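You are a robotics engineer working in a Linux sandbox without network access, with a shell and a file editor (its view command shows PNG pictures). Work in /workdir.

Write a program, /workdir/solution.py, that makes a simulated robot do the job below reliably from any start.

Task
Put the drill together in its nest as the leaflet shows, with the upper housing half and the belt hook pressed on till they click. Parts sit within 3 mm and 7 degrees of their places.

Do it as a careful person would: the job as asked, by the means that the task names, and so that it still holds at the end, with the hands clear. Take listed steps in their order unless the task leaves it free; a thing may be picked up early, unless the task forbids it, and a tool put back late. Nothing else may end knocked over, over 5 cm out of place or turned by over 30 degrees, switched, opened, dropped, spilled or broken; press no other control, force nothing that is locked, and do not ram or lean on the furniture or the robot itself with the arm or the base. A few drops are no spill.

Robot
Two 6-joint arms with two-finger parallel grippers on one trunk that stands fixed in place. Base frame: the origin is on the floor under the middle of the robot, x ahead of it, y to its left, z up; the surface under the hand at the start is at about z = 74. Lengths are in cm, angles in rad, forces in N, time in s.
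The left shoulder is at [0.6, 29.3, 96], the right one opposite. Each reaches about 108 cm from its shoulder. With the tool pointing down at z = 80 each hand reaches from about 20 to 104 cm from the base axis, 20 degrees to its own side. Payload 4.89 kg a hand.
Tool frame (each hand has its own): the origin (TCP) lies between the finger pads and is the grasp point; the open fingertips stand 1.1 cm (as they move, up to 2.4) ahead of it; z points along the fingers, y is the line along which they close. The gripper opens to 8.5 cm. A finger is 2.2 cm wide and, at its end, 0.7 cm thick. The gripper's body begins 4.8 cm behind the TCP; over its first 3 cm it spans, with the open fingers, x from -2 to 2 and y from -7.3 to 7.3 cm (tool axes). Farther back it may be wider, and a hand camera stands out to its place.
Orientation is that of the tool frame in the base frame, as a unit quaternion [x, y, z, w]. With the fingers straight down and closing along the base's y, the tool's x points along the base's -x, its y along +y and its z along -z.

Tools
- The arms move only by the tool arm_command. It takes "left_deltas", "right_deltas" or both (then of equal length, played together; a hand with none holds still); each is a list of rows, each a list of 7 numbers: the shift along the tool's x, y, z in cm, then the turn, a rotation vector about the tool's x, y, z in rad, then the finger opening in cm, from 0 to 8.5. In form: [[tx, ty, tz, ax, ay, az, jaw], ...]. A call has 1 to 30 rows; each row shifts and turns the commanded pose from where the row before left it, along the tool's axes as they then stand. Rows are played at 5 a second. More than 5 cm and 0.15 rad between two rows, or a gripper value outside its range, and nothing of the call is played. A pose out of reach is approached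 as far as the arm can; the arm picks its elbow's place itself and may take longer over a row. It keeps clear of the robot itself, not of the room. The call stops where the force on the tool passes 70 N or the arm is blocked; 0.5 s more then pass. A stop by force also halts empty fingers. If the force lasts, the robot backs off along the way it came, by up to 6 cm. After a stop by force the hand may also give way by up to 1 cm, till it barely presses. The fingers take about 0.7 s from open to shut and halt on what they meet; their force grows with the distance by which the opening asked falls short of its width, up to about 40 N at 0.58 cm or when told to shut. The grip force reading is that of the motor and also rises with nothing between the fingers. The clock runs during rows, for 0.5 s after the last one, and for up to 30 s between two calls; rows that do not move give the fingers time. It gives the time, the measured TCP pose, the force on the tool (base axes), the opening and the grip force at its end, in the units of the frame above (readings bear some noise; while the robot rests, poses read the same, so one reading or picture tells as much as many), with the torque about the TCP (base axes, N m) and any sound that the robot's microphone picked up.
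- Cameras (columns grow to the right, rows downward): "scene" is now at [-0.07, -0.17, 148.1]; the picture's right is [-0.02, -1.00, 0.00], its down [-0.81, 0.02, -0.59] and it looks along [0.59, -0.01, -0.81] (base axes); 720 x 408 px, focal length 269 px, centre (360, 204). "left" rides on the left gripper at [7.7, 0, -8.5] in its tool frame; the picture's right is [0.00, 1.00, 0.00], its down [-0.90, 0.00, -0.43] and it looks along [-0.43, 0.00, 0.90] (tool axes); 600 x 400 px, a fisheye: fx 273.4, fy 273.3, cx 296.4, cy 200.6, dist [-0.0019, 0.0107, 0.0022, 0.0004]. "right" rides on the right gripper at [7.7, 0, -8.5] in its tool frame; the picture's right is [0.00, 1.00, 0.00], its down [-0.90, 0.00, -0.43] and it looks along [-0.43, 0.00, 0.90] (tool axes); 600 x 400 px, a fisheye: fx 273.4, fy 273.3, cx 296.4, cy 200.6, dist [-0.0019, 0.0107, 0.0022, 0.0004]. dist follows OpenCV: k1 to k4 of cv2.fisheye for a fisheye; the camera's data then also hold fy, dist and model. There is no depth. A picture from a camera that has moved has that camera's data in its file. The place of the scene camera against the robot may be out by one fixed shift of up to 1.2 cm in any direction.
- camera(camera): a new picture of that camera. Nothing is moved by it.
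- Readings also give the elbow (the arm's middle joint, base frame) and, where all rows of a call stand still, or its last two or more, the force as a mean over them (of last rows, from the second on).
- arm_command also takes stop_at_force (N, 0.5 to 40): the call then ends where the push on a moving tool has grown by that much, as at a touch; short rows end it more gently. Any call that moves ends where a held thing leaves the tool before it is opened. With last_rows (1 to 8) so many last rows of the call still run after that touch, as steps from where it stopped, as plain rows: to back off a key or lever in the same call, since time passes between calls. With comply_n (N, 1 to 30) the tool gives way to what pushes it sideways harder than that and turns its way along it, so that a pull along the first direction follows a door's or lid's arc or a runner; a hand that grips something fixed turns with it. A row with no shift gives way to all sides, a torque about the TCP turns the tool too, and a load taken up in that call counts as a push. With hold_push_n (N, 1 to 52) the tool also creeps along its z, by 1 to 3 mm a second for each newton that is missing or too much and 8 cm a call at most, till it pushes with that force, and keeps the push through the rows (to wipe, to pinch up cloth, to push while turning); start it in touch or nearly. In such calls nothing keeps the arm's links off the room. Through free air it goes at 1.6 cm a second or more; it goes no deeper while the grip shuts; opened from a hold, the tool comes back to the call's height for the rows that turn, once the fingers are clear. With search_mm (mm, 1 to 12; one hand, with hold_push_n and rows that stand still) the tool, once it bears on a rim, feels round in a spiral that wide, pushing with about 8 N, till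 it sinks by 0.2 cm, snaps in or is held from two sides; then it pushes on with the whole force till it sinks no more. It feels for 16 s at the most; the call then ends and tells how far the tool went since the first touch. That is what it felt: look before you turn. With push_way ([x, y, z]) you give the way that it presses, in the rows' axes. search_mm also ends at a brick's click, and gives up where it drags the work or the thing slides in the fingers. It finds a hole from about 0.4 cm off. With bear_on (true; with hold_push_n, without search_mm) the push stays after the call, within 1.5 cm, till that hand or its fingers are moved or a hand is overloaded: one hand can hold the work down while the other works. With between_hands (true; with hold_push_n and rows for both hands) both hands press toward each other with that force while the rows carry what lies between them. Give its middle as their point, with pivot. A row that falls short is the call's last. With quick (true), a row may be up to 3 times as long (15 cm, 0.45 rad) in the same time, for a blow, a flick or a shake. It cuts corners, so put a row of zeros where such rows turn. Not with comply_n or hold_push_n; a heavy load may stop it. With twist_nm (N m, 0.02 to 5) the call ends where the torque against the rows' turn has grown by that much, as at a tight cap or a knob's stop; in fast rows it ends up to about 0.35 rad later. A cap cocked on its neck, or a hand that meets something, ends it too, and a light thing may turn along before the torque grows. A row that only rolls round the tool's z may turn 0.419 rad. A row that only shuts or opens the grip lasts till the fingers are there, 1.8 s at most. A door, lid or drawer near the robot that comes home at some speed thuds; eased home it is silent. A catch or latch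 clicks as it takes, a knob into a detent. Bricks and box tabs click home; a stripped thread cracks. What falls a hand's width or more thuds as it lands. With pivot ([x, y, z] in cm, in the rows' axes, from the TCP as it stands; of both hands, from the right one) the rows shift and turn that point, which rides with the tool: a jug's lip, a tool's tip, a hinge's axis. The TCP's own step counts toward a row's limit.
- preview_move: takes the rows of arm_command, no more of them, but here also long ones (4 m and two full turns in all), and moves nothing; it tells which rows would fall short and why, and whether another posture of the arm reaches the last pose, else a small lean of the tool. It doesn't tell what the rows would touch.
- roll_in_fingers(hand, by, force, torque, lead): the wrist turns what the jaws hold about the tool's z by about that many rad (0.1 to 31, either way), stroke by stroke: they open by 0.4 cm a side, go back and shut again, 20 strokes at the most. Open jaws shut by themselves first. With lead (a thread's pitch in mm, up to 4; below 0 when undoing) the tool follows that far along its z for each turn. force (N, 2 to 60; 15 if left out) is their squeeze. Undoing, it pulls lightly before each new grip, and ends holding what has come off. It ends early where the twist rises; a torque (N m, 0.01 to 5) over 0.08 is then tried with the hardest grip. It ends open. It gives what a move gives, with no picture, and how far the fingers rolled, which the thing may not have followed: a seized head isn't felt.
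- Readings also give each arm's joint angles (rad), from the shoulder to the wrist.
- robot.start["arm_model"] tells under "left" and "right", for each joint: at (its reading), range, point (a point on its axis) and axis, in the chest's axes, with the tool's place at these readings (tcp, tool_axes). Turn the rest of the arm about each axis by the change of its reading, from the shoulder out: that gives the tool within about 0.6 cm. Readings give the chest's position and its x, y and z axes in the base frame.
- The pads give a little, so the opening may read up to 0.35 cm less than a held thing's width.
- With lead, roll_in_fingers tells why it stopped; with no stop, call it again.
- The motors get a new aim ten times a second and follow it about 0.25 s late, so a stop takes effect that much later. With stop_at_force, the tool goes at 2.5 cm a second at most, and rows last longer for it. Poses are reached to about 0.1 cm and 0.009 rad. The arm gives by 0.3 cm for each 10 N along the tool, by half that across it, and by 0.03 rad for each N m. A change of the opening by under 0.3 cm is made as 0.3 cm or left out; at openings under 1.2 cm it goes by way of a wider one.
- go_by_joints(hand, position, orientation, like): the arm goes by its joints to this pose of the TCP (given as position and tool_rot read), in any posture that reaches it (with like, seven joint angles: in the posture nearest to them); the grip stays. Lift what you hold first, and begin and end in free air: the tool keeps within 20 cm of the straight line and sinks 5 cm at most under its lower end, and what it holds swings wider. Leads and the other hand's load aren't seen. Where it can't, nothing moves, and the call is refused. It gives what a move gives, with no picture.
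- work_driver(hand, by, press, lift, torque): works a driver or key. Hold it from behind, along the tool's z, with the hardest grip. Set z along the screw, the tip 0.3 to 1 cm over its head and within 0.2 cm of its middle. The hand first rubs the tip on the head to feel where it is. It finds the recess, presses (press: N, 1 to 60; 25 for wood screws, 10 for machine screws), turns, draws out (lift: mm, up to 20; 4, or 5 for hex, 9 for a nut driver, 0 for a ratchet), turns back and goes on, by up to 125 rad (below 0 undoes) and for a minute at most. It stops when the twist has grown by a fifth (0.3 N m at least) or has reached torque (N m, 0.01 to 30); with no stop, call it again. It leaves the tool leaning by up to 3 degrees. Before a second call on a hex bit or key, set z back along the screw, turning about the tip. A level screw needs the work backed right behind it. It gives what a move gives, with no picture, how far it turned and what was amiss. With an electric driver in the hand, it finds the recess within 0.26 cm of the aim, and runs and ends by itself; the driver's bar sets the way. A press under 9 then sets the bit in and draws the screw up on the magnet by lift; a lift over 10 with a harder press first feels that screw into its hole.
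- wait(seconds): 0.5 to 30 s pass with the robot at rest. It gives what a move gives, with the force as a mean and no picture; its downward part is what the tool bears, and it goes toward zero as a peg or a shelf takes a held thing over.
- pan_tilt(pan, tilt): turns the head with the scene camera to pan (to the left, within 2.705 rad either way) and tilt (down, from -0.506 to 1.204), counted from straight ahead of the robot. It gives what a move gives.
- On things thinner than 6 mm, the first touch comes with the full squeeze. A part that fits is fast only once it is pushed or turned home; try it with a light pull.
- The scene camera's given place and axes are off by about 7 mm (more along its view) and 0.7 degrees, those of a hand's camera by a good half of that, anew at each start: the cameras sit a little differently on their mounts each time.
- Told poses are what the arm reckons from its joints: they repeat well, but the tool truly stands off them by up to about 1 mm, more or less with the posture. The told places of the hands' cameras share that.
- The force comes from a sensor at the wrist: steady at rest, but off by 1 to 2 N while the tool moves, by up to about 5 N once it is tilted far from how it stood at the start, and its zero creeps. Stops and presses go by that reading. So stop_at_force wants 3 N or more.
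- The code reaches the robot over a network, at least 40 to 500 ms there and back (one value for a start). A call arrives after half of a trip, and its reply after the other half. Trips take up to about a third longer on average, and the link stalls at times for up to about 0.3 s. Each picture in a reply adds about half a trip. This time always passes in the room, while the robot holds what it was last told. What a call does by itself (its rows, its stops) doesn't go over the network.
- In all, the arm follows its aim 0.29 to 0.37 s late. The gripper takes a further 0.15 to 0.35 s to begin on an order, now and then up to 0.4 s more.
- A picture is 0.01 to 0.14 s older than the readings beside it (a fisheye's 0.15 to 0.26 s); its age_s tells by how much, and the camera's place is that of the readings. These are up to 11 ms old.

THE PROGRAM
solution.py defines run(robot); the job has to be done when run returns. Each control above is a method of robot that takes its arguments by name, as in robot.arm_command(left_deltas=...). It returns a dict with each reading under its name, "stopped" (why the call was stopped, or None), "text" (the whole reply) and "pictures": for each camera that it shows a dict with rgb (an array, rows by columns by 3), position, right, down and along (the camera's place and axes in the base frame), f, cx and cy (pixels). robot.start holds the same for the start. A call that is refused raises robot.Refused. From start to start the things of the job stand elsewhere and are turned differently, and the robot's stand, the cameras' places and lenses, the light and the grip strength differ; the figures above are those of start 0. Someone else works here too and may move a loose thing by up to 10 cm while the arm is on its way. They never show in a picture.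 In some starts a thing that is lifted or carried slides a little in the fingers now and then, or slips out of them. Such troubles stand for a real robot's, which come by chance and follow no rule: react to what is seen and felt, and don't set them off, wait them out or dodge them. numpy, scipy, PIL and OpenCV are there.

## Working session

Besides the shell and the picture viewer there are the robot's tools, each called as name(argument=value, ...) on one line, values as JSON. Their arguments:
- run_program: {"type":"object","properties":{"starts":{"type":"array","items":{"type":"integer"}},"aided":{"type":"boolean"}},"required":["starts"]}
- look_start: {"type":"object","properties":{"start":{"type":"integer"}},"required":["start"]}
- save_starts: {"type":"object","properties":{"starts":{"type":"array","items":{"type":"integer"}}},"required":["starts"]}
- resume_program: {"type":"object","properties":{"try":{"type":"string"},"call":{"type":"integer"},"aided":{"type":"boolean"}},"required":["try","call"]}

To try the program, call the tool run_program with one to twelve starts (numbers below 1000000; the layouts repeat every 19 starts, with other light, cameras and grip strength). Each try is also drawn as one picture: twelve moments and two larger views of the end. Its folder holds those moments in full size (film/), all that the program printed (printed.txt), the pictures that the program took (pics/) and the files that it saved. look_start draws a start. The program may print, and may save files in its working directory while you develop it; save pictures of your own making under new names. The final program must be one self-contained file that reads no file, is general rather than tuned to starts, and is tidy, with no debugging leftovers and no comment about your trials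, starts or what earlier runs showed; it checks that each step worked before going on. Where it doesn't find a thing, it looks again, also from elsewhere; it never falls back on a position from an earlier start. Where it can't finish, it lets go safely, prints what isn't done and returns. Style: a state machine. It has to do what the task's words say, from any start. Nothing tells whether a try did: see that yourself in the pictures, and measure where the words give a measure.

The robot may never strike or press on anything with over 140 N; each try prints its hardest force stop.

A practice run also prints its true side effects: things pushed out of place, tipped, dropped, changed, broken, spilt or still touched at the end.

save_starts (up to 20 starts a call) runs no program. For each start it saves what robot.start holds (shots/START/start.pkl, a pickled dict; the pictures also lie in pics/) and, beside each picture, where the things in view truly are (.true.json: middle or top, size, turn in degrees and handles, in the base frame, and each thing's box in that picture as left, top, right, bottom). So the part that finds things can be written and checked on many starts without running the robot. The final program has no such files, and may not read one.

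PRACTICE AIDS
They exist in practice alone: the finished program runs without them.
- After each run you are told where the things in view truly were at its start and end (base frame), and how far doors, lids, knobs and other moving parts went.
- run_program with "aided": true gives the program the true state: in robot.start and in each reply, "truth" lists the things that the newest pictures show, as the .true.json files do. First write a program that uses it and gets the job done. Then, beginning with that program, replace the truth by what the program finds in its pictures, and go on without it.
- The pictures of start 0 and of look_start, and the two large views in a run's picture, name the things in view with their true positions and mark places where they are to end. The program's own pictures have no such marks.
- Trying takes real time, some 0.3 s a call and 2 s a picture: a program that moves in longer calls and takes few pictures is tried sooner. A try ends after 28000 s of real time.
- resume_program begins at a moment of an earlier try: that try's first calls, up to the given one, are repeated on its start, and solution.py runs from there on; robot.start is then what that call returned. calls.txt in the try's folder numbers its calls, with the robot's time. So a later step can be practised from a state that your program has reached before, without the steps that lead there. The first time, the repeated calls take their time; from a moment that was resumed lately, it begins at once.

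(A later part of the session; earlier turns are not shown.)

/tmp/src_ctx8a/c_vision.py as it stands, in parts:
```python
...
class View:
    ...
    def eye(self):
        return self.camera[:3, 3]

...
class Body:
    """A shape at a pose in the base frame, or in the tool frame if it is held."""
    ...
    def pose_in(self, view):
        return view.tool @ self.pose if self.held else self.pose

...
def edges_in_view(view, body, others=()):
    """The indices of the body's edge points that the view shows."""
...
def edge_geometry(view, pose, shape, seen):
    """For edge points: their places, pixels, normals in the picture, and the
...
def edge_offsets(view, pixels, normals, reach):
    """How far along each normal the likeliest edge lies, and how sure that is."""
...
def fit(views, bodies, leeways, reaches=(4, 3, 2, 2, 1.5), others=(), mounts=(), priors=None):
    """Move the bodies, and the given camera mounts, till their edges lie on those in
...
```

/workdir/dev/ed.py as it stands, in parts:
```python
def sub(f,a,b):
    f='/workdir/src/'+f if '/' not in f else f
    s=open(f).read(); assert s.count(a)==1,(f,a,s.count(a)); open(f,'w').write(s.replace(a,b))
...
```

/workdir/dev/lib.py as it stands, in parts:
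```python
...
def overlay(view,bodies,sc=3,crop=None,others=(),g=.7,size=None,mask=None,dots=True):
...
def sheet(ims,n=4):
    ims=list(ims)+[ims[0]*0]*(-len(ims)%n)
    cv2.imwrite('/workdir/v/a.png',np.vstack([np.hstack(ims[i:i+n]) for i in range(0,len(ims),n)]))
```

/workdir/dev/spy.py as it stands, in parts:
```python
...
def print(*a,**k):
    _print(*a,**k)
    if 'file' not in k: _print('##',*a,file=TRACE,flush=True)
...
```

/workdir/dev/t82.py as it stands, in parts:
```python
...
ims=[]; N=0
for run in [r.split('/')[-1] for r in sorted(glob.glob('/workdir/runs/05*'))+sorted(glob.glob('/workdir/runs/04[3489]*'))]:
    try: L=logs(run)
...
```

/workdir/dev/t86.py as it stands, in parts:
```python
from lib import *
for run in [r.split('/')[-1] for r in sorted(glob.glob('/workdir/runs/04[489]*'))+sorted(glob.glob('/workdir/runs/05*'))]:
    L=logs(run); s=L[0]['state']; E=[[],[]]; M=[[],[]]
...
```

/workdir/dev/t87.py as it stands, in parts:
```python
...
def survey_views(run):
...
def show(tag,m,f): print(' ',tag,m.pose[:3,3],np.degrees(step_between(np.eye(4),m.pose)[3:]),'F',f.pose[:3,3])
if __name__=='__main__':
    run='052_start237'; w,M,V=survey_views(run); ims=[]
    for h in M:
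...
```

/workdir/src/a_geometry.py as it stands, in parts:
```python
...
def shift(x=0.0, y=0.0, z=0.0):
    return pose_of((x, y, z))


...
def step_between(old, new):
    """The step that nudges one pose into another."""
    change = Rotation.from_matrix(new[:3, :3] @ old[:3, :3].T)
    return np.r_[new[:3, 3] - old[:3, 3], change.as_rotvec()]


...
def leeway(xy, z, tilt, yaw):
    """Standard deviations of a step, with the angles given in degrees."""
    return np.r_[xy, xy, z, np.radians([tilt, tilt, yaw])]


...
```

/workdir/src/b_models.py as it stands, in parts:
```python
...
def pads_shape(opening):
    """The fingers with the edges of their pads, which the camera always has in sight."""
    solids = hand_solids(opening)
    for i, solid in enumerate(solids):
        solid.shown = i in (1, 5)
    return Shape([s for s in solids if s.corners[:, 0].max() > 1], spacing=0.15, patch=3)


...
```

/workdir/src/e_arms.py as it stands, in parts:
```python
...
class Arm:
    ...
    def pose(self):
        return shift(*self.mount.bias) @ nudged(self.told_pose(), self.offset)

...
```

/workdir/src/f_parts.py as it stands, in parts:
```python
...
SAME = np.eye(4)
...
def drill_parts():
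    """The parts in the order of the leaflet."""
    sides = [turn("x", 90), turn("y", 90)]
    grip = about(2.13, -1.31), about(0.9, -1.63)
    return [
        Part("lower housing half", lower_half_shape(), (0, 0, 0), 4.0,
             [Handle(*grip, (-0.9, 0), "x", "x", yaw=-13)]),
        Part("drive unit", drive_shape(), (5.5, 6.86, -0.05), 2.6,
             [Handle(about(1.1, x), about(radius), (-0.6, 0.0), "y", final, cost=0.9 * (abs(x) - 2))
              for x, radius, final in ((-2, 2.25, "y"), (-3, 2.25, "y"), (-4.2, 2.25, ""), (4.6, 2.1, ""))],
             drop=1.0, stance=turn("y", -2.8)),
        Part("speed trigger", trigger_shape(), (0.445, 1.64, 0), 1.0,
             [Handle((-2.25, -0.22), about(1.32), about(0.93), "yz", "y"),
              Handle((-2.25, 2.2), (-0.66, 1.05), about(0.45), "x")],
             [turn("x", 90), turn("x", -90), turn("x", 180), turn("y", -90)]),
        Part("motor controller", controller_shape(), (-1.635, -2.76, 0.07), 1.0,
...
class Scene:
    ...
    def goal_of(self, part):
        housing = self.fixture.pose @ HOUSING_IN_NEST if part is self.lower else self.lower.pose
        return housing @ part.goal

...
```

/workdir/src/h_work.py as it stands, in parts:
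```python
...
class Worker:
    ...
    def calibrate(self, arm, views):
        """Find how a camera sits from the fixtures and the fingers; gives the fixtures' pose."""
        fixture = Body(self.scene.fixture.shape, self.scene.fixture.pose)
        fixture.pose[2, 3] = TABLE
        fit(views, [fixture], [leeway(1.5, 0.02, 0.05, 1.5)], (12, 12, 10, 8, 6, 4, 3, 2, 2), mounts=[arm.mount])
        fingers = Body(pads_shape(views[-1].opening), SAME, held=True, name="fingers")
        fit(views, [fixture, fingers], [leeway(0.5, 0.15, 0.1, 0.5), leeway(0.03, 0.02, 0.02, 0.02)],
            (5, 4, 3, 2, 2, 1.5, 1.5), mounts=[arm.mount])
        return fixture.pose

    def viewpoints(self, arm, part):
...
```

View /workdir/v/a.png

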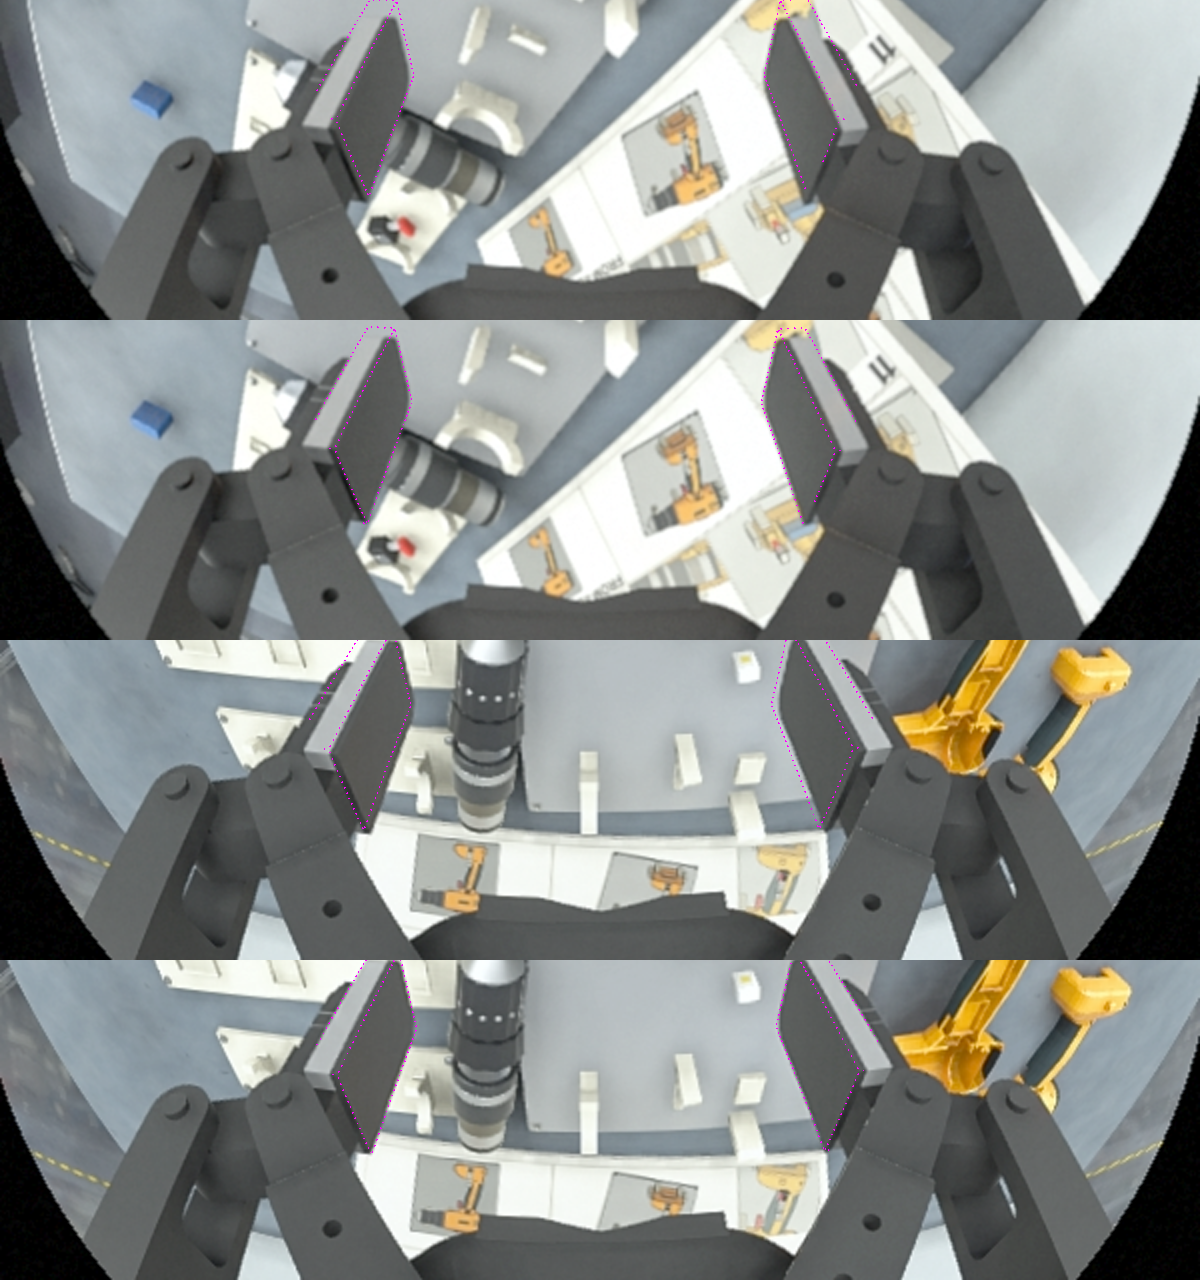

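```bash
cd /workdir; sed -n '/^class View/,/^def fit/p' src/c_vision.py | grep -v "^$" | head -150; sed -n 10,34p src/b_models.py
```

```text
class View:
    """One picture of a hand's fisheye camera."""
    def __init__(self, picture, mount, opening, loads=()):
        self.rgb, self.mount, self.opening, self.loads = picture["rgb"], mount, opening, list(loads)
        u, _, vt = np.linalg.svd(np.array([picture[k] for k in ("right", "down", "along")]))
        self.reading = pose_of(picture["position"], (u @ vt).T)
        self.focal = np.float32([picture["f"], picture.get("fy", picture["f"])])
        self.centre = np.float32([picture["cx"], picture["cy"]])
        self.distortion = np.float32(picture.get("dist", np.zeros(4)))
        self.cache = {}
    @property
    def told(self):
        return shift(*self.mount.bias) @ self.reading
    @property
    def tool(self):
        return self.told @ TOOL_IN_CAMERA
    @property
    def camera(self):
        return self.told @ self.mount.pose
    @property
    def eye(self):
        return self.camera[:3, 3]
    def image_of(self, local):
        """The pixels of points given in the camera's frame."""
        off_axis = np.hypot(local[..., 0], local[..., 1]) + 1e-9
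        angle = np.arctan2(off_axis, local[..., 2])
        k, square = self.distortion, angle * angle
        bent = angle * (1 + square * (k[0] + square * (k[1] + square * (k[2] + square * k[3]))))
        return local[..., :2] * (bent / off_axis)[..., None] * self.focal + self.centre
    def pixels(self, points):
        return self.image_of(carry(inverse(self.camera), points))
    def local_rays(self):
        """The direction of each pixel in the camera's frame."""
        if self.mount.rays is None:
            flat = (np.indices(self.rgb.shape[1::-1]).T - self.centre) / self.focal
            bent = np.linalg.norm(flat, axis=-1, keepdims=True) + 1e-9
            angle, k = bent, self.distortion
            for _ in range(6):
                square = angle * angle
                angle = bent / (1 + square * (k[0] + square * (k[1] + square * (k[2] + square * k[3]))))
            self.mount.rays = np.float32(np.concatenate([flat / bent * np.sin(angle), np.cos(angle)], -1))
        return self.mount.rays
    @staticmethod
    def sample(image, pixels, blend=cv2.INTER_LINEAR):
        """The image's values at an array of pixels; 0 outside the image."""
        flat = pixels.reshape(-1, 2).astype(np.float32)
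        count = len(flat)
        grid = np.zeros((count // 512 + 1, 512, 2), np.float32)
        grid.reshape(-1, 2)[:count] = flat
        values = cv2.remap(image, grid, None, blend)
        return values.reshape(-1, *image.shape[2:])[:count].reshape(pixels.shape[:-1] + image.shape[2:])
    def remembered(self, key, make):
        if key not in self.cache:
            self.cache[key] = make()
        return self.cache[key]
    def lit(self):
        """The mask of pixels within the lens's circle."""
        def make():
            mask = np.zeros(self.rgb.shape[:2], np.uint8)
            cv2.circle(mask, tuple(int(c) for c in self.centre), 296, 1, -1)
            mask[:2] = mask[-2:] = mask[:, :2] = mask[:, -2:] = 0
            return mask
        return self.remembered("lit", make)
    def outline(self, solids, pose, grow):
        """The mask of pixels that the solids cover."""
        mask = np.zeros(self.rgb.shape[:2], np.uint8)
        for solid in solids:
            ends = np.array([e[:2] for e in solid.edges])
            points = np.concatenate([ends[:, 0] + t * (ends[:, 1] - ends[:, 0]) for t in (0, 0.5, 1)])
            pixels = self.pixels(carry(pose, points)).clip(-2000, 2000)
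            cv2.fillConvexPoly(mask, cv2.convexHull(np.int32(pixels * 8)), 1, shift=3)
        return cv2.dilate(mask, np.ones((2 * grow + 1,) * 2, np.uint8))
    def free(self):
        """The mask of pixels that the hand does not cover."""
        def make():
            return self.lit() & (1 - self.outline(hand_solids(self.opening), self.tool, 2))
        return self.remembered(("free", self.mount.pose.round(2).tobytes()), make)
    def gradients(self, blur):
        """The gradients of brightness and of two colour differences, along u and v."""
        def make():
            image = cv2.GaussianBlur(self.rgb.astype(np.float32) @ OPPONENT.T, (0, 0), blur)
            return [cv2.Scharr(image, -1, *way) / 32 for way in ((1, 0), (0, 1))]
        return self.remembered(("gradients", blur), make)
    def edge_fields(self):
        """The cosine and sine of twice the gradient's direction, fading off the edges."""
        def make():
            gu, gv = self.gradients(0.7)
            cos, sin = (gu * gu - gv * gv).sum(2), 2 * (gu * gv).sum(2)
            ridge = cv2.dilate(np.hypot(cos, sin), np.ones((3, 3), np.uint8)) + 16
            return cos / ridge, sin / ridge
        return self.remembered("edges", make)
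    def edge_strength(self, pixels, normals, blur):
        """How strong an edge across the given normals is at the pixels."""
        gu, gv = (self.sample(g, pixels) for g in self.gradients(blur))
        nu, nv = normals[..., :1].astype(np.float32), normals[..., 1:].astype(np.float32)
        across, along = gu * nu + gv * nv, gv * nu - gu * nv
        return np.sqrt((across * across - along * along).sum(-1).clip(0))
class Body:
    """A shape at a pose in the base frame, or in the tool frame if it is held."""
    def __init__(self, shape, pose, held=False, name=None):
        self.shape, self.pose, self.held, self.name = shape, np.array(pose), held, name
    def pose_in(self, view):
        return view.tool @ self.pose if self.held else self.pose
    @property
    def position(self):
        return self.pose[:3, 3]
    @property
    def middle(self):
        return carry(self.pose, self.shape.middle)
    def lowest(self):
        return carry(self.pose, self.shape.corners)[:, 2].min()
def unhidden(view, points, others):
    """Which points in the base frame none of the other bodies hides in the view."""
    clear = np.ones(len(points), bool)
    eye = view.eye
    sight = unit(points - eye)
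    for other in others:
        pose = other.pose_in(view)
        towards = pose[:3, 3] - eye
        near = clear & (np.linalg.norm(np.cross(sight, towards), axis=1) < other.shape.radius)
        if near.any():
            back = inverse(pose)
            clear[near] = ~other.shape.hides(carry(back, points[near]), carry(back, eye))
    return clear
def edges_in_view(view, body, others=()):
    """The indices of the body's edge points that the view shows."""
    pose = body.pose_in(view)
    seen = body.shape.edges_seen(carry(inverse(pose), view.eye))
    points = carry(pose, body.shape.points[seen])
    mask = view.lit() if body.name == "fingers" else view.free()
    inside = view.sample(mask, view.pixels(points), cv2.INTER_NEAREST) > 0
    seen, points = seen[inside], points[inside]
    return seen[unhidden(view, points, [o for o in others if o is not body])]
def edge_geometry(view, pose, shape, seen):
    """For edge points: their places, pixels, normals in the picture, and the
    gradient in space of their pixel along that normal."""
    points = carry(pose, shape.points[seen])
    moved = view.pixels(points + np.vstack([np.zeros(3), 0.01 * np.eye(3)])[:, None])
    slopes = (moved[1:] - moved[0]) / 0.01
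    tangents = np.einsum("nk,knj->nj", shape.tangents[seen] @ pose[:3, :3].T, slopes)
    normals = unit(tangents)[:, ::-1] * [1, -1]
    return points, moved[0], normals, np.einsum("knj,nj->nk", slopes, normals)
def edge_offsets(view, pixels, normals, reach):
    """How far along each normal the likeliest edge lies, and how sure that is."""
    blur = 0.7 if reach < 5 else 1.2
    step = max(0.5, reach / 12)
    along = np.arange(-reach - step, reach + 1.5 * step, step)
    strength = view.edge_strength(pixels[:, None] + along[:, None] * normals[:, None],
                                  normals[:, None], blur)
    before, middle, after = strength[:, :-2], strength[:, 1:-1], strength[:, 2:]
def hand_solids(opening):
    half, tip = opening / 2, finger_reach(opening)
    solids = [prism([(-3.4, -12), (-4.2, -7.5), (-2.2, -4.7), (2.2, -4.7), (4.2, -7.5), (3.4, -12)],
                    -2.1, 2.1, "black", axis=0)]
    for s in (-1, 1):
        solids += [
            box(about(1.1), sorted((s * half, s * (half + 0.66))), (tip - 3.74, tip), "black"),
            prism([(s * (half + 0.7), tip - 0.5), (s * (half + 1.35), tip - 0.7),
                   (s * (half + 1.5), tip - 3.75), (s * (half + 0.7), tip - 3.75)], -0.8, 0.8, "black", axis=0),
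            prism([(s * (half + 0.2), tip - 3.7), (s * (half + 1.4), tip - 3.4), (s * 2.2, -7.2),
                   (s * 0.7, -7.2)], -2, 2, "black", axis=0),
            prism([(s * (half + 1.0), tip - 3.7), (s * (half + 3.0), tip - 3.8), (s * 7.0, -8),
                   (s * 5.2, -8)], -1.6, 1.6, "black", axis=0)]
    return solids


@functools.lru_cache(maxsize=None)
def hand_shape(opening):
    """The gripper with its camera and wrist, for keeping clear of things."""
    bulk = [prism(circle(4.2, count=8), -30, -9.5, "black"),
            box((3, 9.8), about(1.5), (-11.8, -8.2), "black"),
            box((-5.6, -3), about(1.8), (-12, -8.4), "black")]
    return Shape(hand_solids(opening) + bulk, spacing=0.5, patch=2.5)
```

```bash
cd /workdir/dev; export OMP_NUM_THREADS=1 OPENBLAS_NUM_THREADS=1; cat > t88.py <<'E'
from t87 import *
import time
def agree(views,body):
    S=[]
    for v in views:
        s=edges_in_view(v,body); _,px,n,_=edge_geometry(v,body.pose_in(v),body.shape,s)
        off,sure=edge_offsets(v,px,n,1.5); S.append(sure*np.exp(-off**2))
    return np.concatenate(S).mean()
if __name__=='__main__':
    run='052_start237'; w,M,V=survey_views(run); ims=[]
    for h in M:
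        views=V[h]; m=M[h]; print(h,len(views))
        fixture=Body(w.scene.fixture.shape,w.scene.fixture.pose.copy())
        fit(views,[fixture],[leeway(1.5,.02,.05,1.5)],(12,12,10,8,6,4,3,2,2),mounts=[m]); show('1',m,fixture)
        R=[]; t=time.time()
        for s in itertools.product((0,-.2,.2),repeat=3):
            f=Body(pads_shape(8.52),shift(*s),held=True,name='fingers')
            fit(views,[f],[leeway(.3,.3,.02,.02)],(4,3,2,1.5,1.5),priors=[SAME]); R.append((agree(views,f),f.pose[:3,3],s))
        print(time.time()-t)
        for r in sorted(R,key=lambda r:-r[0])[::2]: print('   ',round(r[0],3),r[1],r[2])
        f.pose=shift(*max(R,key=lambda r:r[0])[1]); ims.append(overlay(views[-1],[f],sc=3)[680:1080,400:1400])
    sheet(ims,1)
E
python t88.py; sed -n '/^def edge_offsets/,/^def fit/p' ../src/c_vision.py | tail -18
```

```text
left 5
  1 [ 0.1   0.11 -0.05] [0.16 0.14 0.11] F [64.52  7.87 74.  ]
0.7102351188659668
    0.529 [-0.17 -0.06 -0.08] (-0.2, -0.2, -0.2)
    0.528 [-0.17 -0.06 -0.08] (-0.2, 0, -0.2)
    0.527 [-0.17 -0.06 -0.08] (-0.2, -0.2, 0)
    0.404 [ 0.03 -0.05 -0.08] (0, 0, 0.2)
    0.404 [ 0.03 -0.05 -0.08] (0, 0, 0)
    0.404 [ 0.03 -0.05 -0.08] (0.2, 0, -0.2)
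    0.393 [ 0.01 -0.04 -0.08] (0, 0, -0.2)
    0.378 [-0.07 -0.12  0.03] (0, -0.2, 0.2)
    0.272 [0.39 0.19 0.05] (0.2, 0.2, 0)
    0.246 [ 0.16 -0.13  0.05] (0.2, -0.2, 0.2)
    0.242 [ 0.14 -0.12 -0.18] (0.2, -0.2, -0.2)
    0.193 [-0.24  0.12 -0.3 ] (-0.2, 0.2, -0.2)
    0.187 [ 0.06  0.11 -0.29] (0, 0.2, -0.2)
    0.162 [ 0.06  0.11 -0.06] (0, 0.2, 0)
right 5
  1 [0.02 0.35 0.32] [-0.35  0.25  0.11] F [64.2  8.2 74. ]
0.7374143600463867
    0.593 [-0.08  0.14 -0.01] (0, 0.2, 0.2)
    0.593 [-0.08  0.14 -0.01] (-0.2, 0, 0.2)
    0.593 [-0.08  0.14 -0.01] (-0.2, 0, 0)
    0.492 [-0.08  0.14 -0.2 ] (-0.2, 0.2, -0.2)
    0.417 [ 0.12  0.13 -0.01] (0.2, 0.2, 0)
    0.412 [ 0.02  0.07 -0.11] (0, 0, 0)
    0.412 [ 0.03  0.07 -0.11] (0.2, 0, -0.2)
    0.408 [ 0.02  0.2  -0.11] (0, 0.2, -0.2)
    0.341 [-0.2   0.07 -0.11] (-0.2, 0, -0.2)
    0.291 [-0.34 -0.19  0.22] (-0.2, -0.2, 0.2)
    0.252 [-0.19 -0.3  -0.2 ] (0, -0.2, -0.2)
    0.207 [0.18 0.01 0.23] (0.2, 0, 0.2)
    0.171 [ 0.33 -0.2   0.02] (0.2, -0.2, 0)
    0.097 [-0.12 -0.24  0.08] (0, -0.2, 0)
def edge_offsets(view, pixels, normals, reach):
    """How far along each normal the likeliest edge lies, and how sure that is."""
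    blur = 0.7 if reach < 5 else 1.2
    step = max(0.5, reach / 12)
    along = np.arange(-reach - step, reach + 1.5 * step, step)
    strength = view.edge_strength(pixels[:, None] + along[:, None] * normals[:, None],
                                  normals[:, None], blur)
    before, middle, after = strength[:, :-2], strength[:, 1:-1], strength[:, 2:]
    peak = (middle >= before) & (middle > after)
    merit = peak * middle / (middle + 12) * np.exp(-(along[1:-1] / reach) ** 2)
    best = merit.argmax(1)
    rows = np.arange(len(best))
    a, b, c = before[rows, best], middle[rows, best], after[rows, best]
    offsets = along[1:-1][best] + step * 0.5 * (a - c) / np.minimum(a - 2 * b + c, -1e-6)
    return offsets, peak[rows, best] * b * b / (b * b + 25)


def fit(views, bodies, leeways, reaches=(4, 3, 2, 2, 1.5), others=(), mounts=(), priors=None):
```

View /workdir/v/a.png

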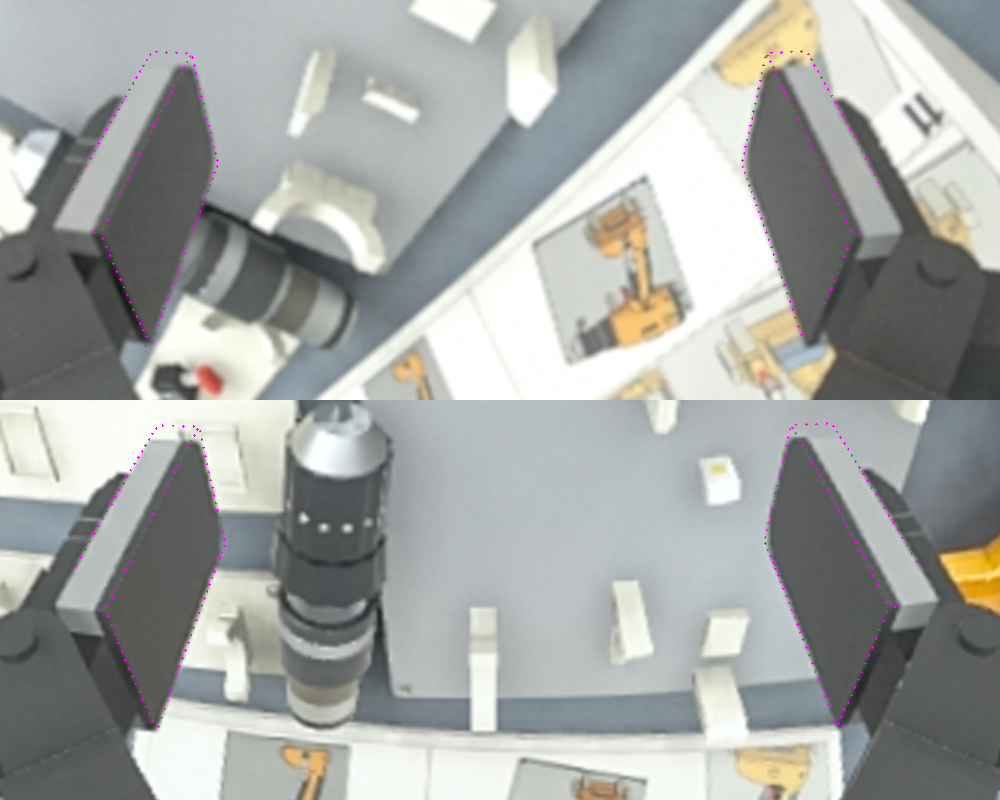

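```bash
cd /workdir; python - <<'E'
import sys; sys.path.insert(0,'dev')
from ed import *
sub('c_vision.py','''def fit(views, bodies,''','''def edges_met(views, body):
    """The share of a body's edge points that lie on edges in the views."""
    met = []
    for view in views:
        _, pixels, normals, _ = edge_geometry(view, body.pose_in(view), body.shape, edges_in_view(view, body))
        offsets, sure = edge_offsets(view, pixels, normals, 1.5)
        met.append(sure * np.exp(-offsets ** 2))
    return np.concatenate(met).mean()


def fit(views, bodies,''')
sub('h_work.py','''        fingers = Body(pads_shape(views[-1].opening), SAME, held=True, name="fingers")
        fit(views, [fixture, fingers], [leeway(0.5, 0.15, 0.1, 0.5), leeway(0.03, 0.02, 0.02, 0.02)],
            (5, 4, 3, 2, 2, 1.5, 1.5), mounts=[arm.mount])
        return fixture.pose
''','''        fit(views, [fixture, self.fingers_in(views)], [leeway(0.5, 0.15, 0.1, 0.5), leeway(0.03, 0.02, 0.02, 0.02)],
            (3, 3, 3, 2, 2, 1.5, 1.5), mounts=[arm.mount], priors=[fixture.pose, SAME])
        return fixture.pose

    @staticmethod
    def fingers_in(views):
        """The fingers where they seem to be. Their edges lie close together, so several fits are tried."""
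        shape = pads_shape(views[-1].opening)
        tries = [Body(shape, shift(*offset), held=True, name="fingers")
                 for offset in itertools.product((0, -0.2, 0.2), repeat=3)]
        for fingers in tries:
            fit(views, [fingers], [leeway(0.3, 0.3, 0.02, 0.02)], (4, 3, 2, 1.5, 1.5), priors=[SAME])
        return max(tries, key=lambda fingers: edges_met(views, fingers))
''')
E
grep -n "^def nudged" -A5 src/a_geometry.py
cd dev; export OMP_NUM_THREADS=1 OPENBLAS_NUM_THREADS=1; cat > t89.py <<'E'
from t87 import *
runs=[r.split('/')[-1] for r in sorted(glob.glob('/workdir/runs/04[3489]*'))+sorted(glob.glob('/workdir/runs/05*'))][int(sys.argv[1])::2]
for run in runs:
    w,M,V=survey_views(run)
    for i,h in enumerate(M):
        views=V[h]; m=M[h]; arm=w.arms[i]; old=arm.mount.pose.copy(); F=Body(pads_shape(8.52),SAME,held=True,name='fingers')
        m.pose=old; a0=edges_met(views,F); m.pose=np.eye(4); arm.mount=m
        f=w.calibrate(arm,views); a1=edges_met(views,F); d=m.pose[:3,3]-old[:3,3]
        print(run[4:],h,len(views),f'old {a0:.2f} new {a1:.2f} fix {edges_met(views,Body(w.scene.fixture.shape,f)):.2f} d',d,np.degrees(step_between(old,m.pose)[3:]),f'z {f[2,3]:.2f}','<<<'*int(abs(d).max()>.06),flush=True)
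E
(python t89.py 0 > /tmp/a0.txt 2>&1 & python t89.py 1 > /tmp/a1.txt 2>&1; wait); cat /tmp/a0.txt /tmp/a1.txt | sed 's/  */ /g' > /tmp/a.txt; wc -l /tmp/a.txt; grep "<<<\|Error" /tmp/a.txt; awk '{print $5,$7}' /tmp/a.txt | sort | tr '\n' ';'
```

```text
66:def nudged(pose, step):
67-    """The pose shifted by step[:3] and turned about its origin by step[3:]."""
68-    return pose_of(pose[:3, 3] + step[:3], spin(step[3:]) @ pose[:3, :3])
69-
70-
71-def step_between(old, new):
70 /tmp/a.txt
start237 left 5 old 0.36 new 0.51 fix 0.51 d [-0.04 -0.22 -0.1 ] [-0.26 0.18 -0.2 ] z 73.96 <<<
0.22 0.26;0.24 0.27;0.29 0.31;0.31 0.37;0.35 0.33;0.35 0.38;0.36 0.43;0.36 0.44;0.36 0.51;0.37 0.42;0.37 0.46;0.38 0.33;0.38 0.42;0.39 0.40;0.40 0.41;0.40 0.46;0.41 0.45;0.41 0.48;0.43 0.45;0.43 0.46;0.43 0.54;0.44 0.43;0.44 0.45;0.45 0.40;0.45 0.42;0.45 0.45;0.45 0.46;0.45 0.47;0.45 0.47;0.45 0.50;0.46 0.45;0.46 0.47;0.46 0.51;0.46 0.59;0.47 0.50;0.48 0.49;0.48 0.50;0.48 0.50;0.48 0.51;0.49 0.49;0.49 0.49;0.49 0.51;0.49 0.52;0.49 0.52;0.49 0.54;0.49 0.54;0.50 0.50;0.50 0.52;0.50 0.60;0.52 0.50;0.52 0.51;0.52 0.52;0.52 0.53;0.52 0.54;0.53 0.52;0.53 0.52;0.53 0.53;0.53 0.56;0.53 0.56;0.54 0.55;0.54 0.56;0.54 0.56;0.54 0.57;0.54 0.61;0.55 0.55;0.55 0.56;0.55 0.56;0.56 0.56;0.56 0.57;0.57 0.55;
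```

View /workdir/runs/052_start237/film.png

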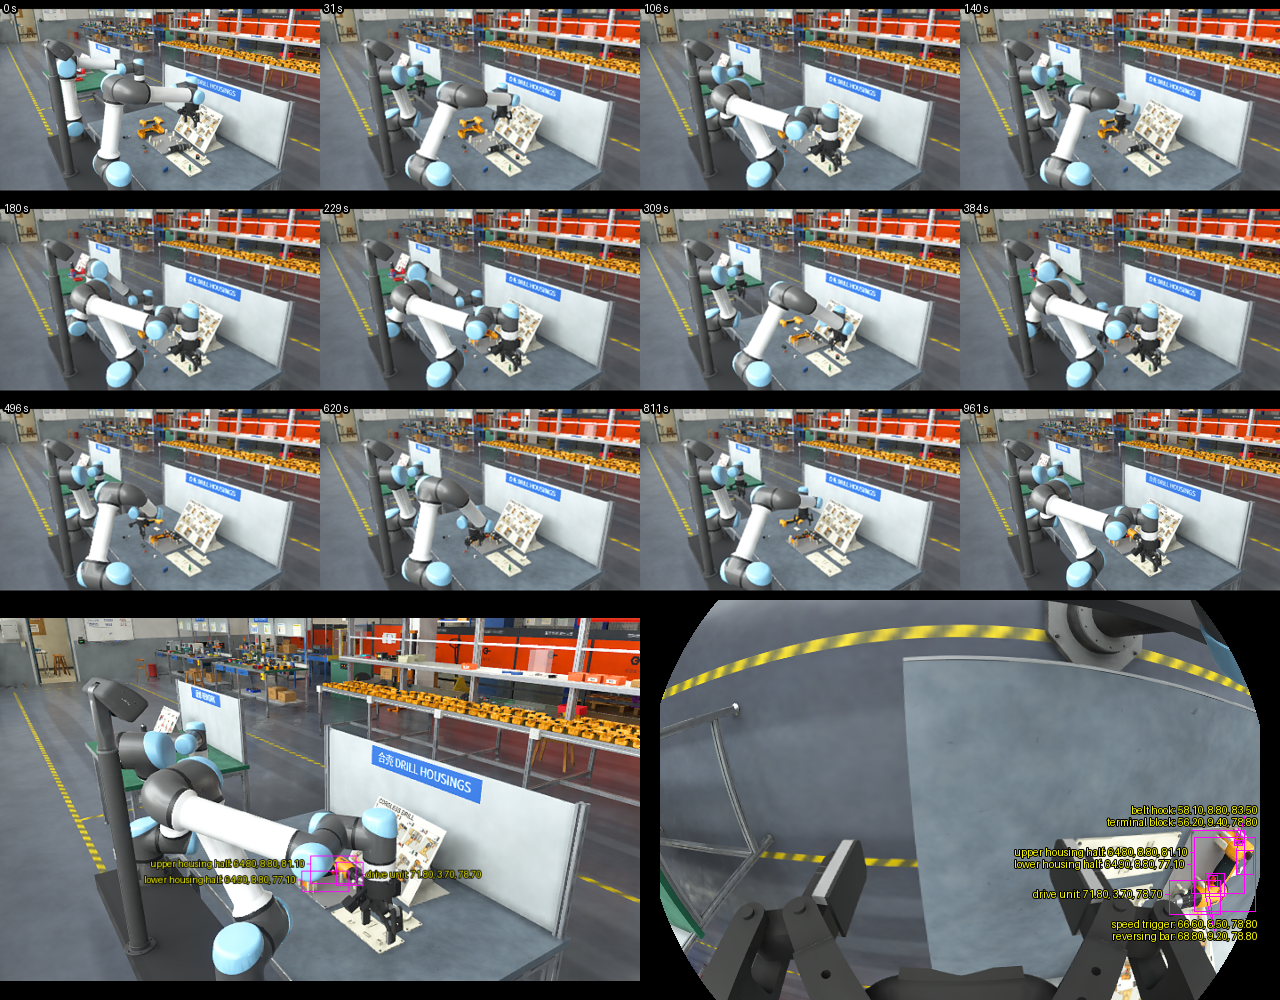

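```bash
cd /workdir; grep -n "drop" src/*.py
```

```text
src/d_search.py:47:class Backdrop:
src/d_search.py:93:        """From -1 to 1: how much better a colour explains each pixel than the backdrop."""
src/d_search.py:116:    def __init__(self, backdrop, shape, place, reach):
src/d_search.py:117:        self.view, self.shape = backdrop.view, shape
src/d_search.py:126:        self.maps = backdrop.edges(window) + [
src/d_search.py:127:            backdrop.small_hints(c, 2 * self.scale)[window] if c == "white" else backdrop.hints(c, window)
src/d_search.py:129:        self.ranges = np.pad((backdrop.ranges * backdrop.plain)[window][1:-1, 1:-1], 1)
src/d_search.py:223:def locate(shape, guesses, backdrops, others, freedom):
src/d_search.py:230:    evidence = [Evidence(b, shape, place, reach) for b in backdrops]
src/d_search.py:254:        fit([b.view for b in backdrops], [body], [np.minimum(freedom, leeway(4 * blur, 4 * blur, 6, 6))],
src/d_search.py:260:def likely_places(shape, backdrops, plane, count):
src/d_search.py:266:    for backdrop in backdrops:
src/d_search.py:267:        view = backdrop.view
src/d_search.py:268:        signs = np.max([backdrop.hints(c) for c in shape.colours], axis=0).clip(0)
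src/d_search.py:269:        signs += backdrop.busy
src/d_search.py:271:        shown = view.sample(backdrop.ranges * backdrop.plain, pixels, cv2.INTER_NEAREST) > distances - 0.5
src/f_parts.py:25:    drop: how far above its place it is let go, as the fingers meet the rim;
src/f_parts.py:29:                 proud=0.0, press_spot=None, drop=0.0, stance=SAME):
src/f_parts.py:32:        self.proud, self.press_spot, self.drop, self.stance = proud, press_spot, drop, stance
src/f_parts.py:69:             drop=1.0, stance=turn("y", -2.8)),
src/f_parts.py:162:    def showing(backdrops, place, count):
src/f_parts.py:163:        """The backdrops of the views that show a place best."""
src/f_parts.py:166:        def worth(backdrop):
src/f_parts.py:167:            view = backdrop.view
src/f_parts.py:169:            ranges = view.sample(backdrop.ranges * backdrop.plain, view.pixels(points), cv2.INTER_NEAREST)
src/f_parts.py:171:        return [b for b in sorted(backdrops, key=worth, reverse=True)[:count] if worth(b) > 0]
src/f_parts.py:173:    def match_at(self, part, place, spread, backdrops):
src/f_parts.py:180:        leaning = locate(shape, guesses, backdrops, others, leeway(9, 0.5, 10, 90))
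src/f_parts.py:185:        flat = locate(shape, guesses_near(shape, part.rests, place, floor, 0.5), backdrops, others,
src/f_parts.py:193:    def backdrops(self, part, views, wary=False):
src/f_parts.py:194:        return [Backdrop(view, self.bodies(part) + view.loads, wary) for view in views]
src/f_parts.py:198:        backdrops = self.backdrops(part, views, wary=True)
src/f_parts.py:201:        places = likely_places(part.shape, backdrops, plane, 10 if part.small else 3)
src/f_parts.py:205:                places += likely_places(part.shape, backdrops, shift(z=floor - TABLE - 0.6) @ plane, 4)
src/f_parts.py:208:                   if place[0] > Posture.STAND_REACH and (best := self.showing(backdrops, place, 3))]
src/f_parts.py:223:        return locate(self.fixture.shape, guesses, [Backdrop(view, []) for view in views], [],
src/f_parts.py:229:        backdrops = [Backdrop(view, [self.fixture]) for view in views]
src/f_parts.py:230:        return locate(self.leaflet.shape, self.fixture.pose @ guesses, backdrops, [self.fixture],
src/f_parts.py:235:        evidence = [Evidence(backdrop, part.shape, part.middle, part.shape.radius + 1)
src/f_parts.py:236:                    for backdrop in self.backdrops(part, views)]
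src/f_parts.py:248:        return Match(pose, [Evidence(backdrop, part.shape, middle, part.shape.radius + 1)
src/f_parts.py:249:                            for backdrop in self.backdrops(part, views)])
src/g_plans.py:119:        target = shift(z=part.drop) @ self.scene.goal_of(part)
src/h_work.py:20:        self.evidence = Evidence(Backdrop(view, []), load.shape, carry(view.tool, load.middle), load.shape.radius + 2)
src/h_work.py:185:        match = scene.match_at(part, part.middle, 0.8, scene.backdrops(part, views))
src/h_work.py:271:        beyond = 0.35 if plan.final and plan.part.drop else 0.6
src/h_work.py:391:            backdrops = scene.backdrops(part, views)
src/h_work.py:392:            others = [locate(part.shape, guesses, backdrops, scene.bodies(part), leeway(0.5, 0.5, 8, 8))]
src/h_work.py:393:            others += [scene.match_at(part, near.middle, 0.5, backdrops)] if part.small else []
```

```bash
cd /workdir; python - <<'E'
import sys; sys.path.insert(0,'dev')
from ed import *
sub('f_parts.py',"drop: how far above its place it is let go, as the fingers meet the rim;","drop: where it is let go, counted from its place, as the fingers meet the rim;")
sub('f_parts.py',"press_spot=None, drop=0.0,","press_spot=None, drop=(0, 0, 0),")
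sub('f_parts.py',"drop=1.0, stance","drop=(0.15, 0, 1.0), stance")
sub('f_parts.py',"(5.5, 6.86, -0.05)","(5.42, 6.86, -0.05)")
sub('g_plans.py',"target = shift(z=part.drop) @ self.scene.goal_of(part)","target = self.scene.goal_of(part) @ shift(*part.drop)")
sub('h_work.py',"if plan.final and plan.part.drop else","if plan.final and any(plan.part.drop) else")
E
python dev/build.py dev/spy.py
```

```text
(no output)
```

run_program(starts=[237,241,242,243,244], aided=true)

```text
start 237: the program ran to its end; ended at 823 s after 394 calls; force stops 0; side effects: none; picture: runs/053_start237/film.png
truly, at the start (base frame, cm): lower housing half middle [62.7, 24.6, 76.2], turned -93.0 degrees; drive unit middle [66.6, -9.2, 76.5], turned 170.0 degrees; speed trigger middle [71.2, -24.3, 75.5], turned 50.0 degrees; motor controller middle [47.3, 9.0, 74.9], turned -169.0 degrees; terminal block middle [44.5, -23.8, 75.4], turned -168.0 degrees; lamp module middle [61.5, 7.4, 75.7], turned -171.0 degrees; gear selector middle [45.0, 2.8, 74.5], turned -2.0 degrees; reversing bar middle [56.5, -33.5, 77.4], turned -90.0 degrees; upper housing half middle [74.0, 42.2, 76.3], turned -95.0 degrees; belt hook middle [43.1, 30.8, 74.7], turned -92.0 degrees; leaflet middle [90.5, -2.3, 87.3], turned -95.0 degrees
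truly, at the end (base frame, cm): lower housing half middle [64.9, 8.8, 77.1], turned -90.0 degrees; drive unit middle [71.8, 3.5, 78.8], turned -90.0 degrees; speed trigger middle [66.6, 8.4, 78.8], turned -90.0 degrees; terminal block middle [56.2, 9.4, 78.8], turned -90.0 degrees; reversing bar middle [68.9, 9.2, 78.8], turned -90.0 degrees; upper housing half middle [64.8, 8.8, 81.1], turned -90.0 degrees; belt hook middle [58.1, 8.7, 83.5], turned -89.0 degrees
lower housing half: in place
drive unit: in place
speed trigger: in place
motor controller: in place
terminal block: in place
lamp module: in place
gear selector: in place
reversing bar: in place
upper housing half: in place
belt hook: in place
The drill is put together.

start 241: the program ran to its end; ended at 964 s after 427 calls; force stops 0; side effects: none; picture: runs/053_start241/film.png
truly, at the start (base frame, cm): lower housing half middle [64.4, 18.0, 76.3], turned -90.0 degrees; drive unit middle [64.5, -15.3, 77.3], turned -36.0 degrees; speed trigger middle [78.8, 2.2, 75.3], turned -84.0 degrees; motor controller middle [52.2, -12.1, 75.4], turned 99.0 degrees; terminal block middle [60.0, -45.6, 76.0], turned -82.0 degrees; lamp module middle [68.3, -2.8, 75.7], turned -124.0 degrees; gear selector middle [41.2, -37.0, 74.9], turned 177.0 degrees; reversing bar middle [56.5, -43.5, 77.4], turned -90.0 degrees; upper housing half middle [48.6, 37.9, 76.3], turned 138.0 degrees; belt hook middle [42.8, 11.3, 74.7], turned 143.0 degrees
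truly, at the end (base frame, cm): lower housing half middle [64.9, -1.3, 77.1], turned -90.0 degrees; drive unit middle [71.8, -6.7, 78.7], turned -90.0 degrees; speed trigger middle [66.7, -1.7, 78.8], turned -91.0 degrees; terminal block middle [56.2, -0.6, 78.8], turned 90.0 degrees; reversing bar middle [68.9, -0.9, 78.8], turned -90.0 degrees; upper housing half middle [64.9, -1.3, 81.1], turned -90.0 degrees; belt hook middle [58.2, -1.2, 83.5], turned -90.0 degrees
lower housing half: in place
drive unit: in place
speed trigger: in place
motor controller: in place
terminal block: in place
lamp module: in place
gear selector: in place
reversing bar: in place
upper housing half: in place
belt hook: in place
The drill is put together.

start 242: the program ran to its end; ended at 967 s after 413 calls; force stops 0; side effects: none; picture: runs/053_start242/film.png
truly, at the start (base frame, cm): lower housing half middle [63.1, 28.3, 75.9], turned -88.0 degrees; drive unit middle [62.1, -7.2, 77.2], turned 14.0 degrees; speed trigger middle [61.0, 7.5, 75.7], turned 155.0 degrees; motor controller middle [46.9, -2.2, 75.4], turned -117.0 degrees; terminal block middle [36.7, -15.2, 75.4], turned 60.0 degrees; lamp module middle [58.4, -31.6, 75.5], turned 60.0 degrees; gear selector middle [44.0, -23.2, 74.9], turned 32.0 degrees; reversing bar middle [51.5, -33.5, 77.4], turned -90.0 degrees; upper housing half middle [52.4, 48.4, 76.3], turned -91.0 degrees; belt hook middle [40.8, 30.5, 74.7], turned 96.0 degrees; leaflet middle [90.6, 14.2, 87.3], turned -83.0 degrees
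truly, at the end (base frame, cm): lower housing half middle [59.9, 8.8, 77.1], turned -90.0 degrees; drive unit middle [66.8, 3.5, 78.7], turned -90.0 degrees; speed trigger middle [61.6, 8.4, 78.8], turned -90.0 degrees; terminal block middle [51.1, 9.4, 78.8], turned 90.0 degrees; reversing bar middle [63.9, 9.2, 78.8], turned -90.0 degrees; upper housing half middle [59.8, 8.8, 81.1], turned -90.0 degrees; belt hook middle [53.1, 8.8, 83.5], turned -90.0 degrees
lower housing half: in place
drive unit: in place
speed trigger: in place
motor controller: in place
terminal block: in place
lamp module: in place
TAKE: the gear selector did not come up
gear selector: in place
reversing bar: in place
upper housing half: in place
belt hook: in place
The drill is put together.

start 243: the program ran to its end; ended at 1065 s after 467 calls; force stops 0; side effects: none; picture: runs/053_start243/film.png
truly, at the start (base frame, cm): lower housing half middle [62.1, 17.4, 75.9], turned 90.0 degrees; drive unit middle [64.8, -15.6, 76.9], turned 32.0 degrees; speed trigger middle [50.5, -20.1, 75.5], turned 100.0 degrees; motor controller middle [45.7, -3.5, 75.0], turned -28.0 degrees; terminal block middle [49.9, -44.6, 74.6], turned 139.0 degrees; lamp module middle [65.4, -2.3, 75.7], turned 35.0 degrees; gear selector middle [67.5, -30.8, 75.5], turned 120.0 degrees; reversing bar middle [51.5, -38.5, 77.4], turned -90.0 degrees; upper housing half middle [69.3, 37.8, 76.3], turned -99.0 degrees; belt hook middle [47.9, 28.5, 74.7], turned 152.0 degrees; leaflet middle [89.0, 0.7, 87.3], turned -86.0 degrees
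truly, at the end (base frame, cm): lower housing half middle [59.9, 3.8, 77.1], turned -90.0 degrees; drive unit middle [66.8, -1.5, 78.7], turned -90.0 degrees; speed trigger middle [61.7, 3.4, 78.8], turned -90.0 degrees; terminal block middle [51.2, 4.4, 78.8], turned -90.0 degrees; reversing bar middle [63.9, 4.2, 78.8], turned -90.0 degrees; upper housing half middle [59.9, 3.8, 81.1], turned -90.0 degrees; belt hook middle [53.2, 3.8, 83.5], turned -90.0 degrees
lower housing half: in place
drive unit: in place
speed trigger: in place
motor controller: in place
terminal block: in place
lamp module: in place
gear selector: in place
reversing bar: in place
upper housing half: in place
belt hook: in place
The drill is put together.

start 244: the program ran to its end; ended at 1020 s after 442 calls; force stops 0; side effects: none; picture: runs/053_start244/film.png
truly, at the start (base frame, cm): lower housing half middle [51.0, 29.2, 75.9], turned 23.0 degrees; drive unit middle [52.5, -4.0, 76.6], turned 156.0 degrees; speed trigger middle [71.6, -23.8, 75.3], turned 9.0 degrees; motor controller middle [53.8, -34.4, 74.9], turned 169.0 degrees; terminal block middle [74.1, -2.6, 76.2], turned 168.0 degrees; lamp module middle [69.6, 0.9, 75.7], turned 116.0 degrees; gear selector middle [59.1, -45.5, 74.9], turned -141.0 degrees; reversing bar middle [61.5, -38.5, 77.4], turned -90.0 degrees; upper housing half middle [76.7, 44.6, 76.3], turned 102.0 degrees; belt hook middle [55.5, 10.0, 74.7], turned 159.0 degrees
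truly, at the end (base frame, cm): lower housing half middle [70.0, 3.8, 77.1], turned -90.0 degrees; drive unit middle [76.8, -1.6, 78.8], turned -90.0 degrees; speed trigger middle [71.7, 3.3, 78.8], turned -90.0 degrees; terminal block middle [61.3, 4.4, 78.8], turned 90.0 degrees; reversing bar middle [74.0, 4.1, 78.8], turned -90.0 degrees; upper housing half middle [69.9, 3.8, 81.1], turned -90.0 degrees; belt hook middle [63.2, 3.8, 83.5], turned -90.0 degrees
lower housing half: in place
drive unit: in place
speed trigger: in place
motor controller: in place
terminal block: in place
lamp module: in place
gear selector: in place
PUT_IN: the right hand did not get to [74.  4. 87.]
reversing bar: in place
TAKE: the upper housing half did not come up
upper housing half: in place
belt hook: in place
The drill is put together.
```

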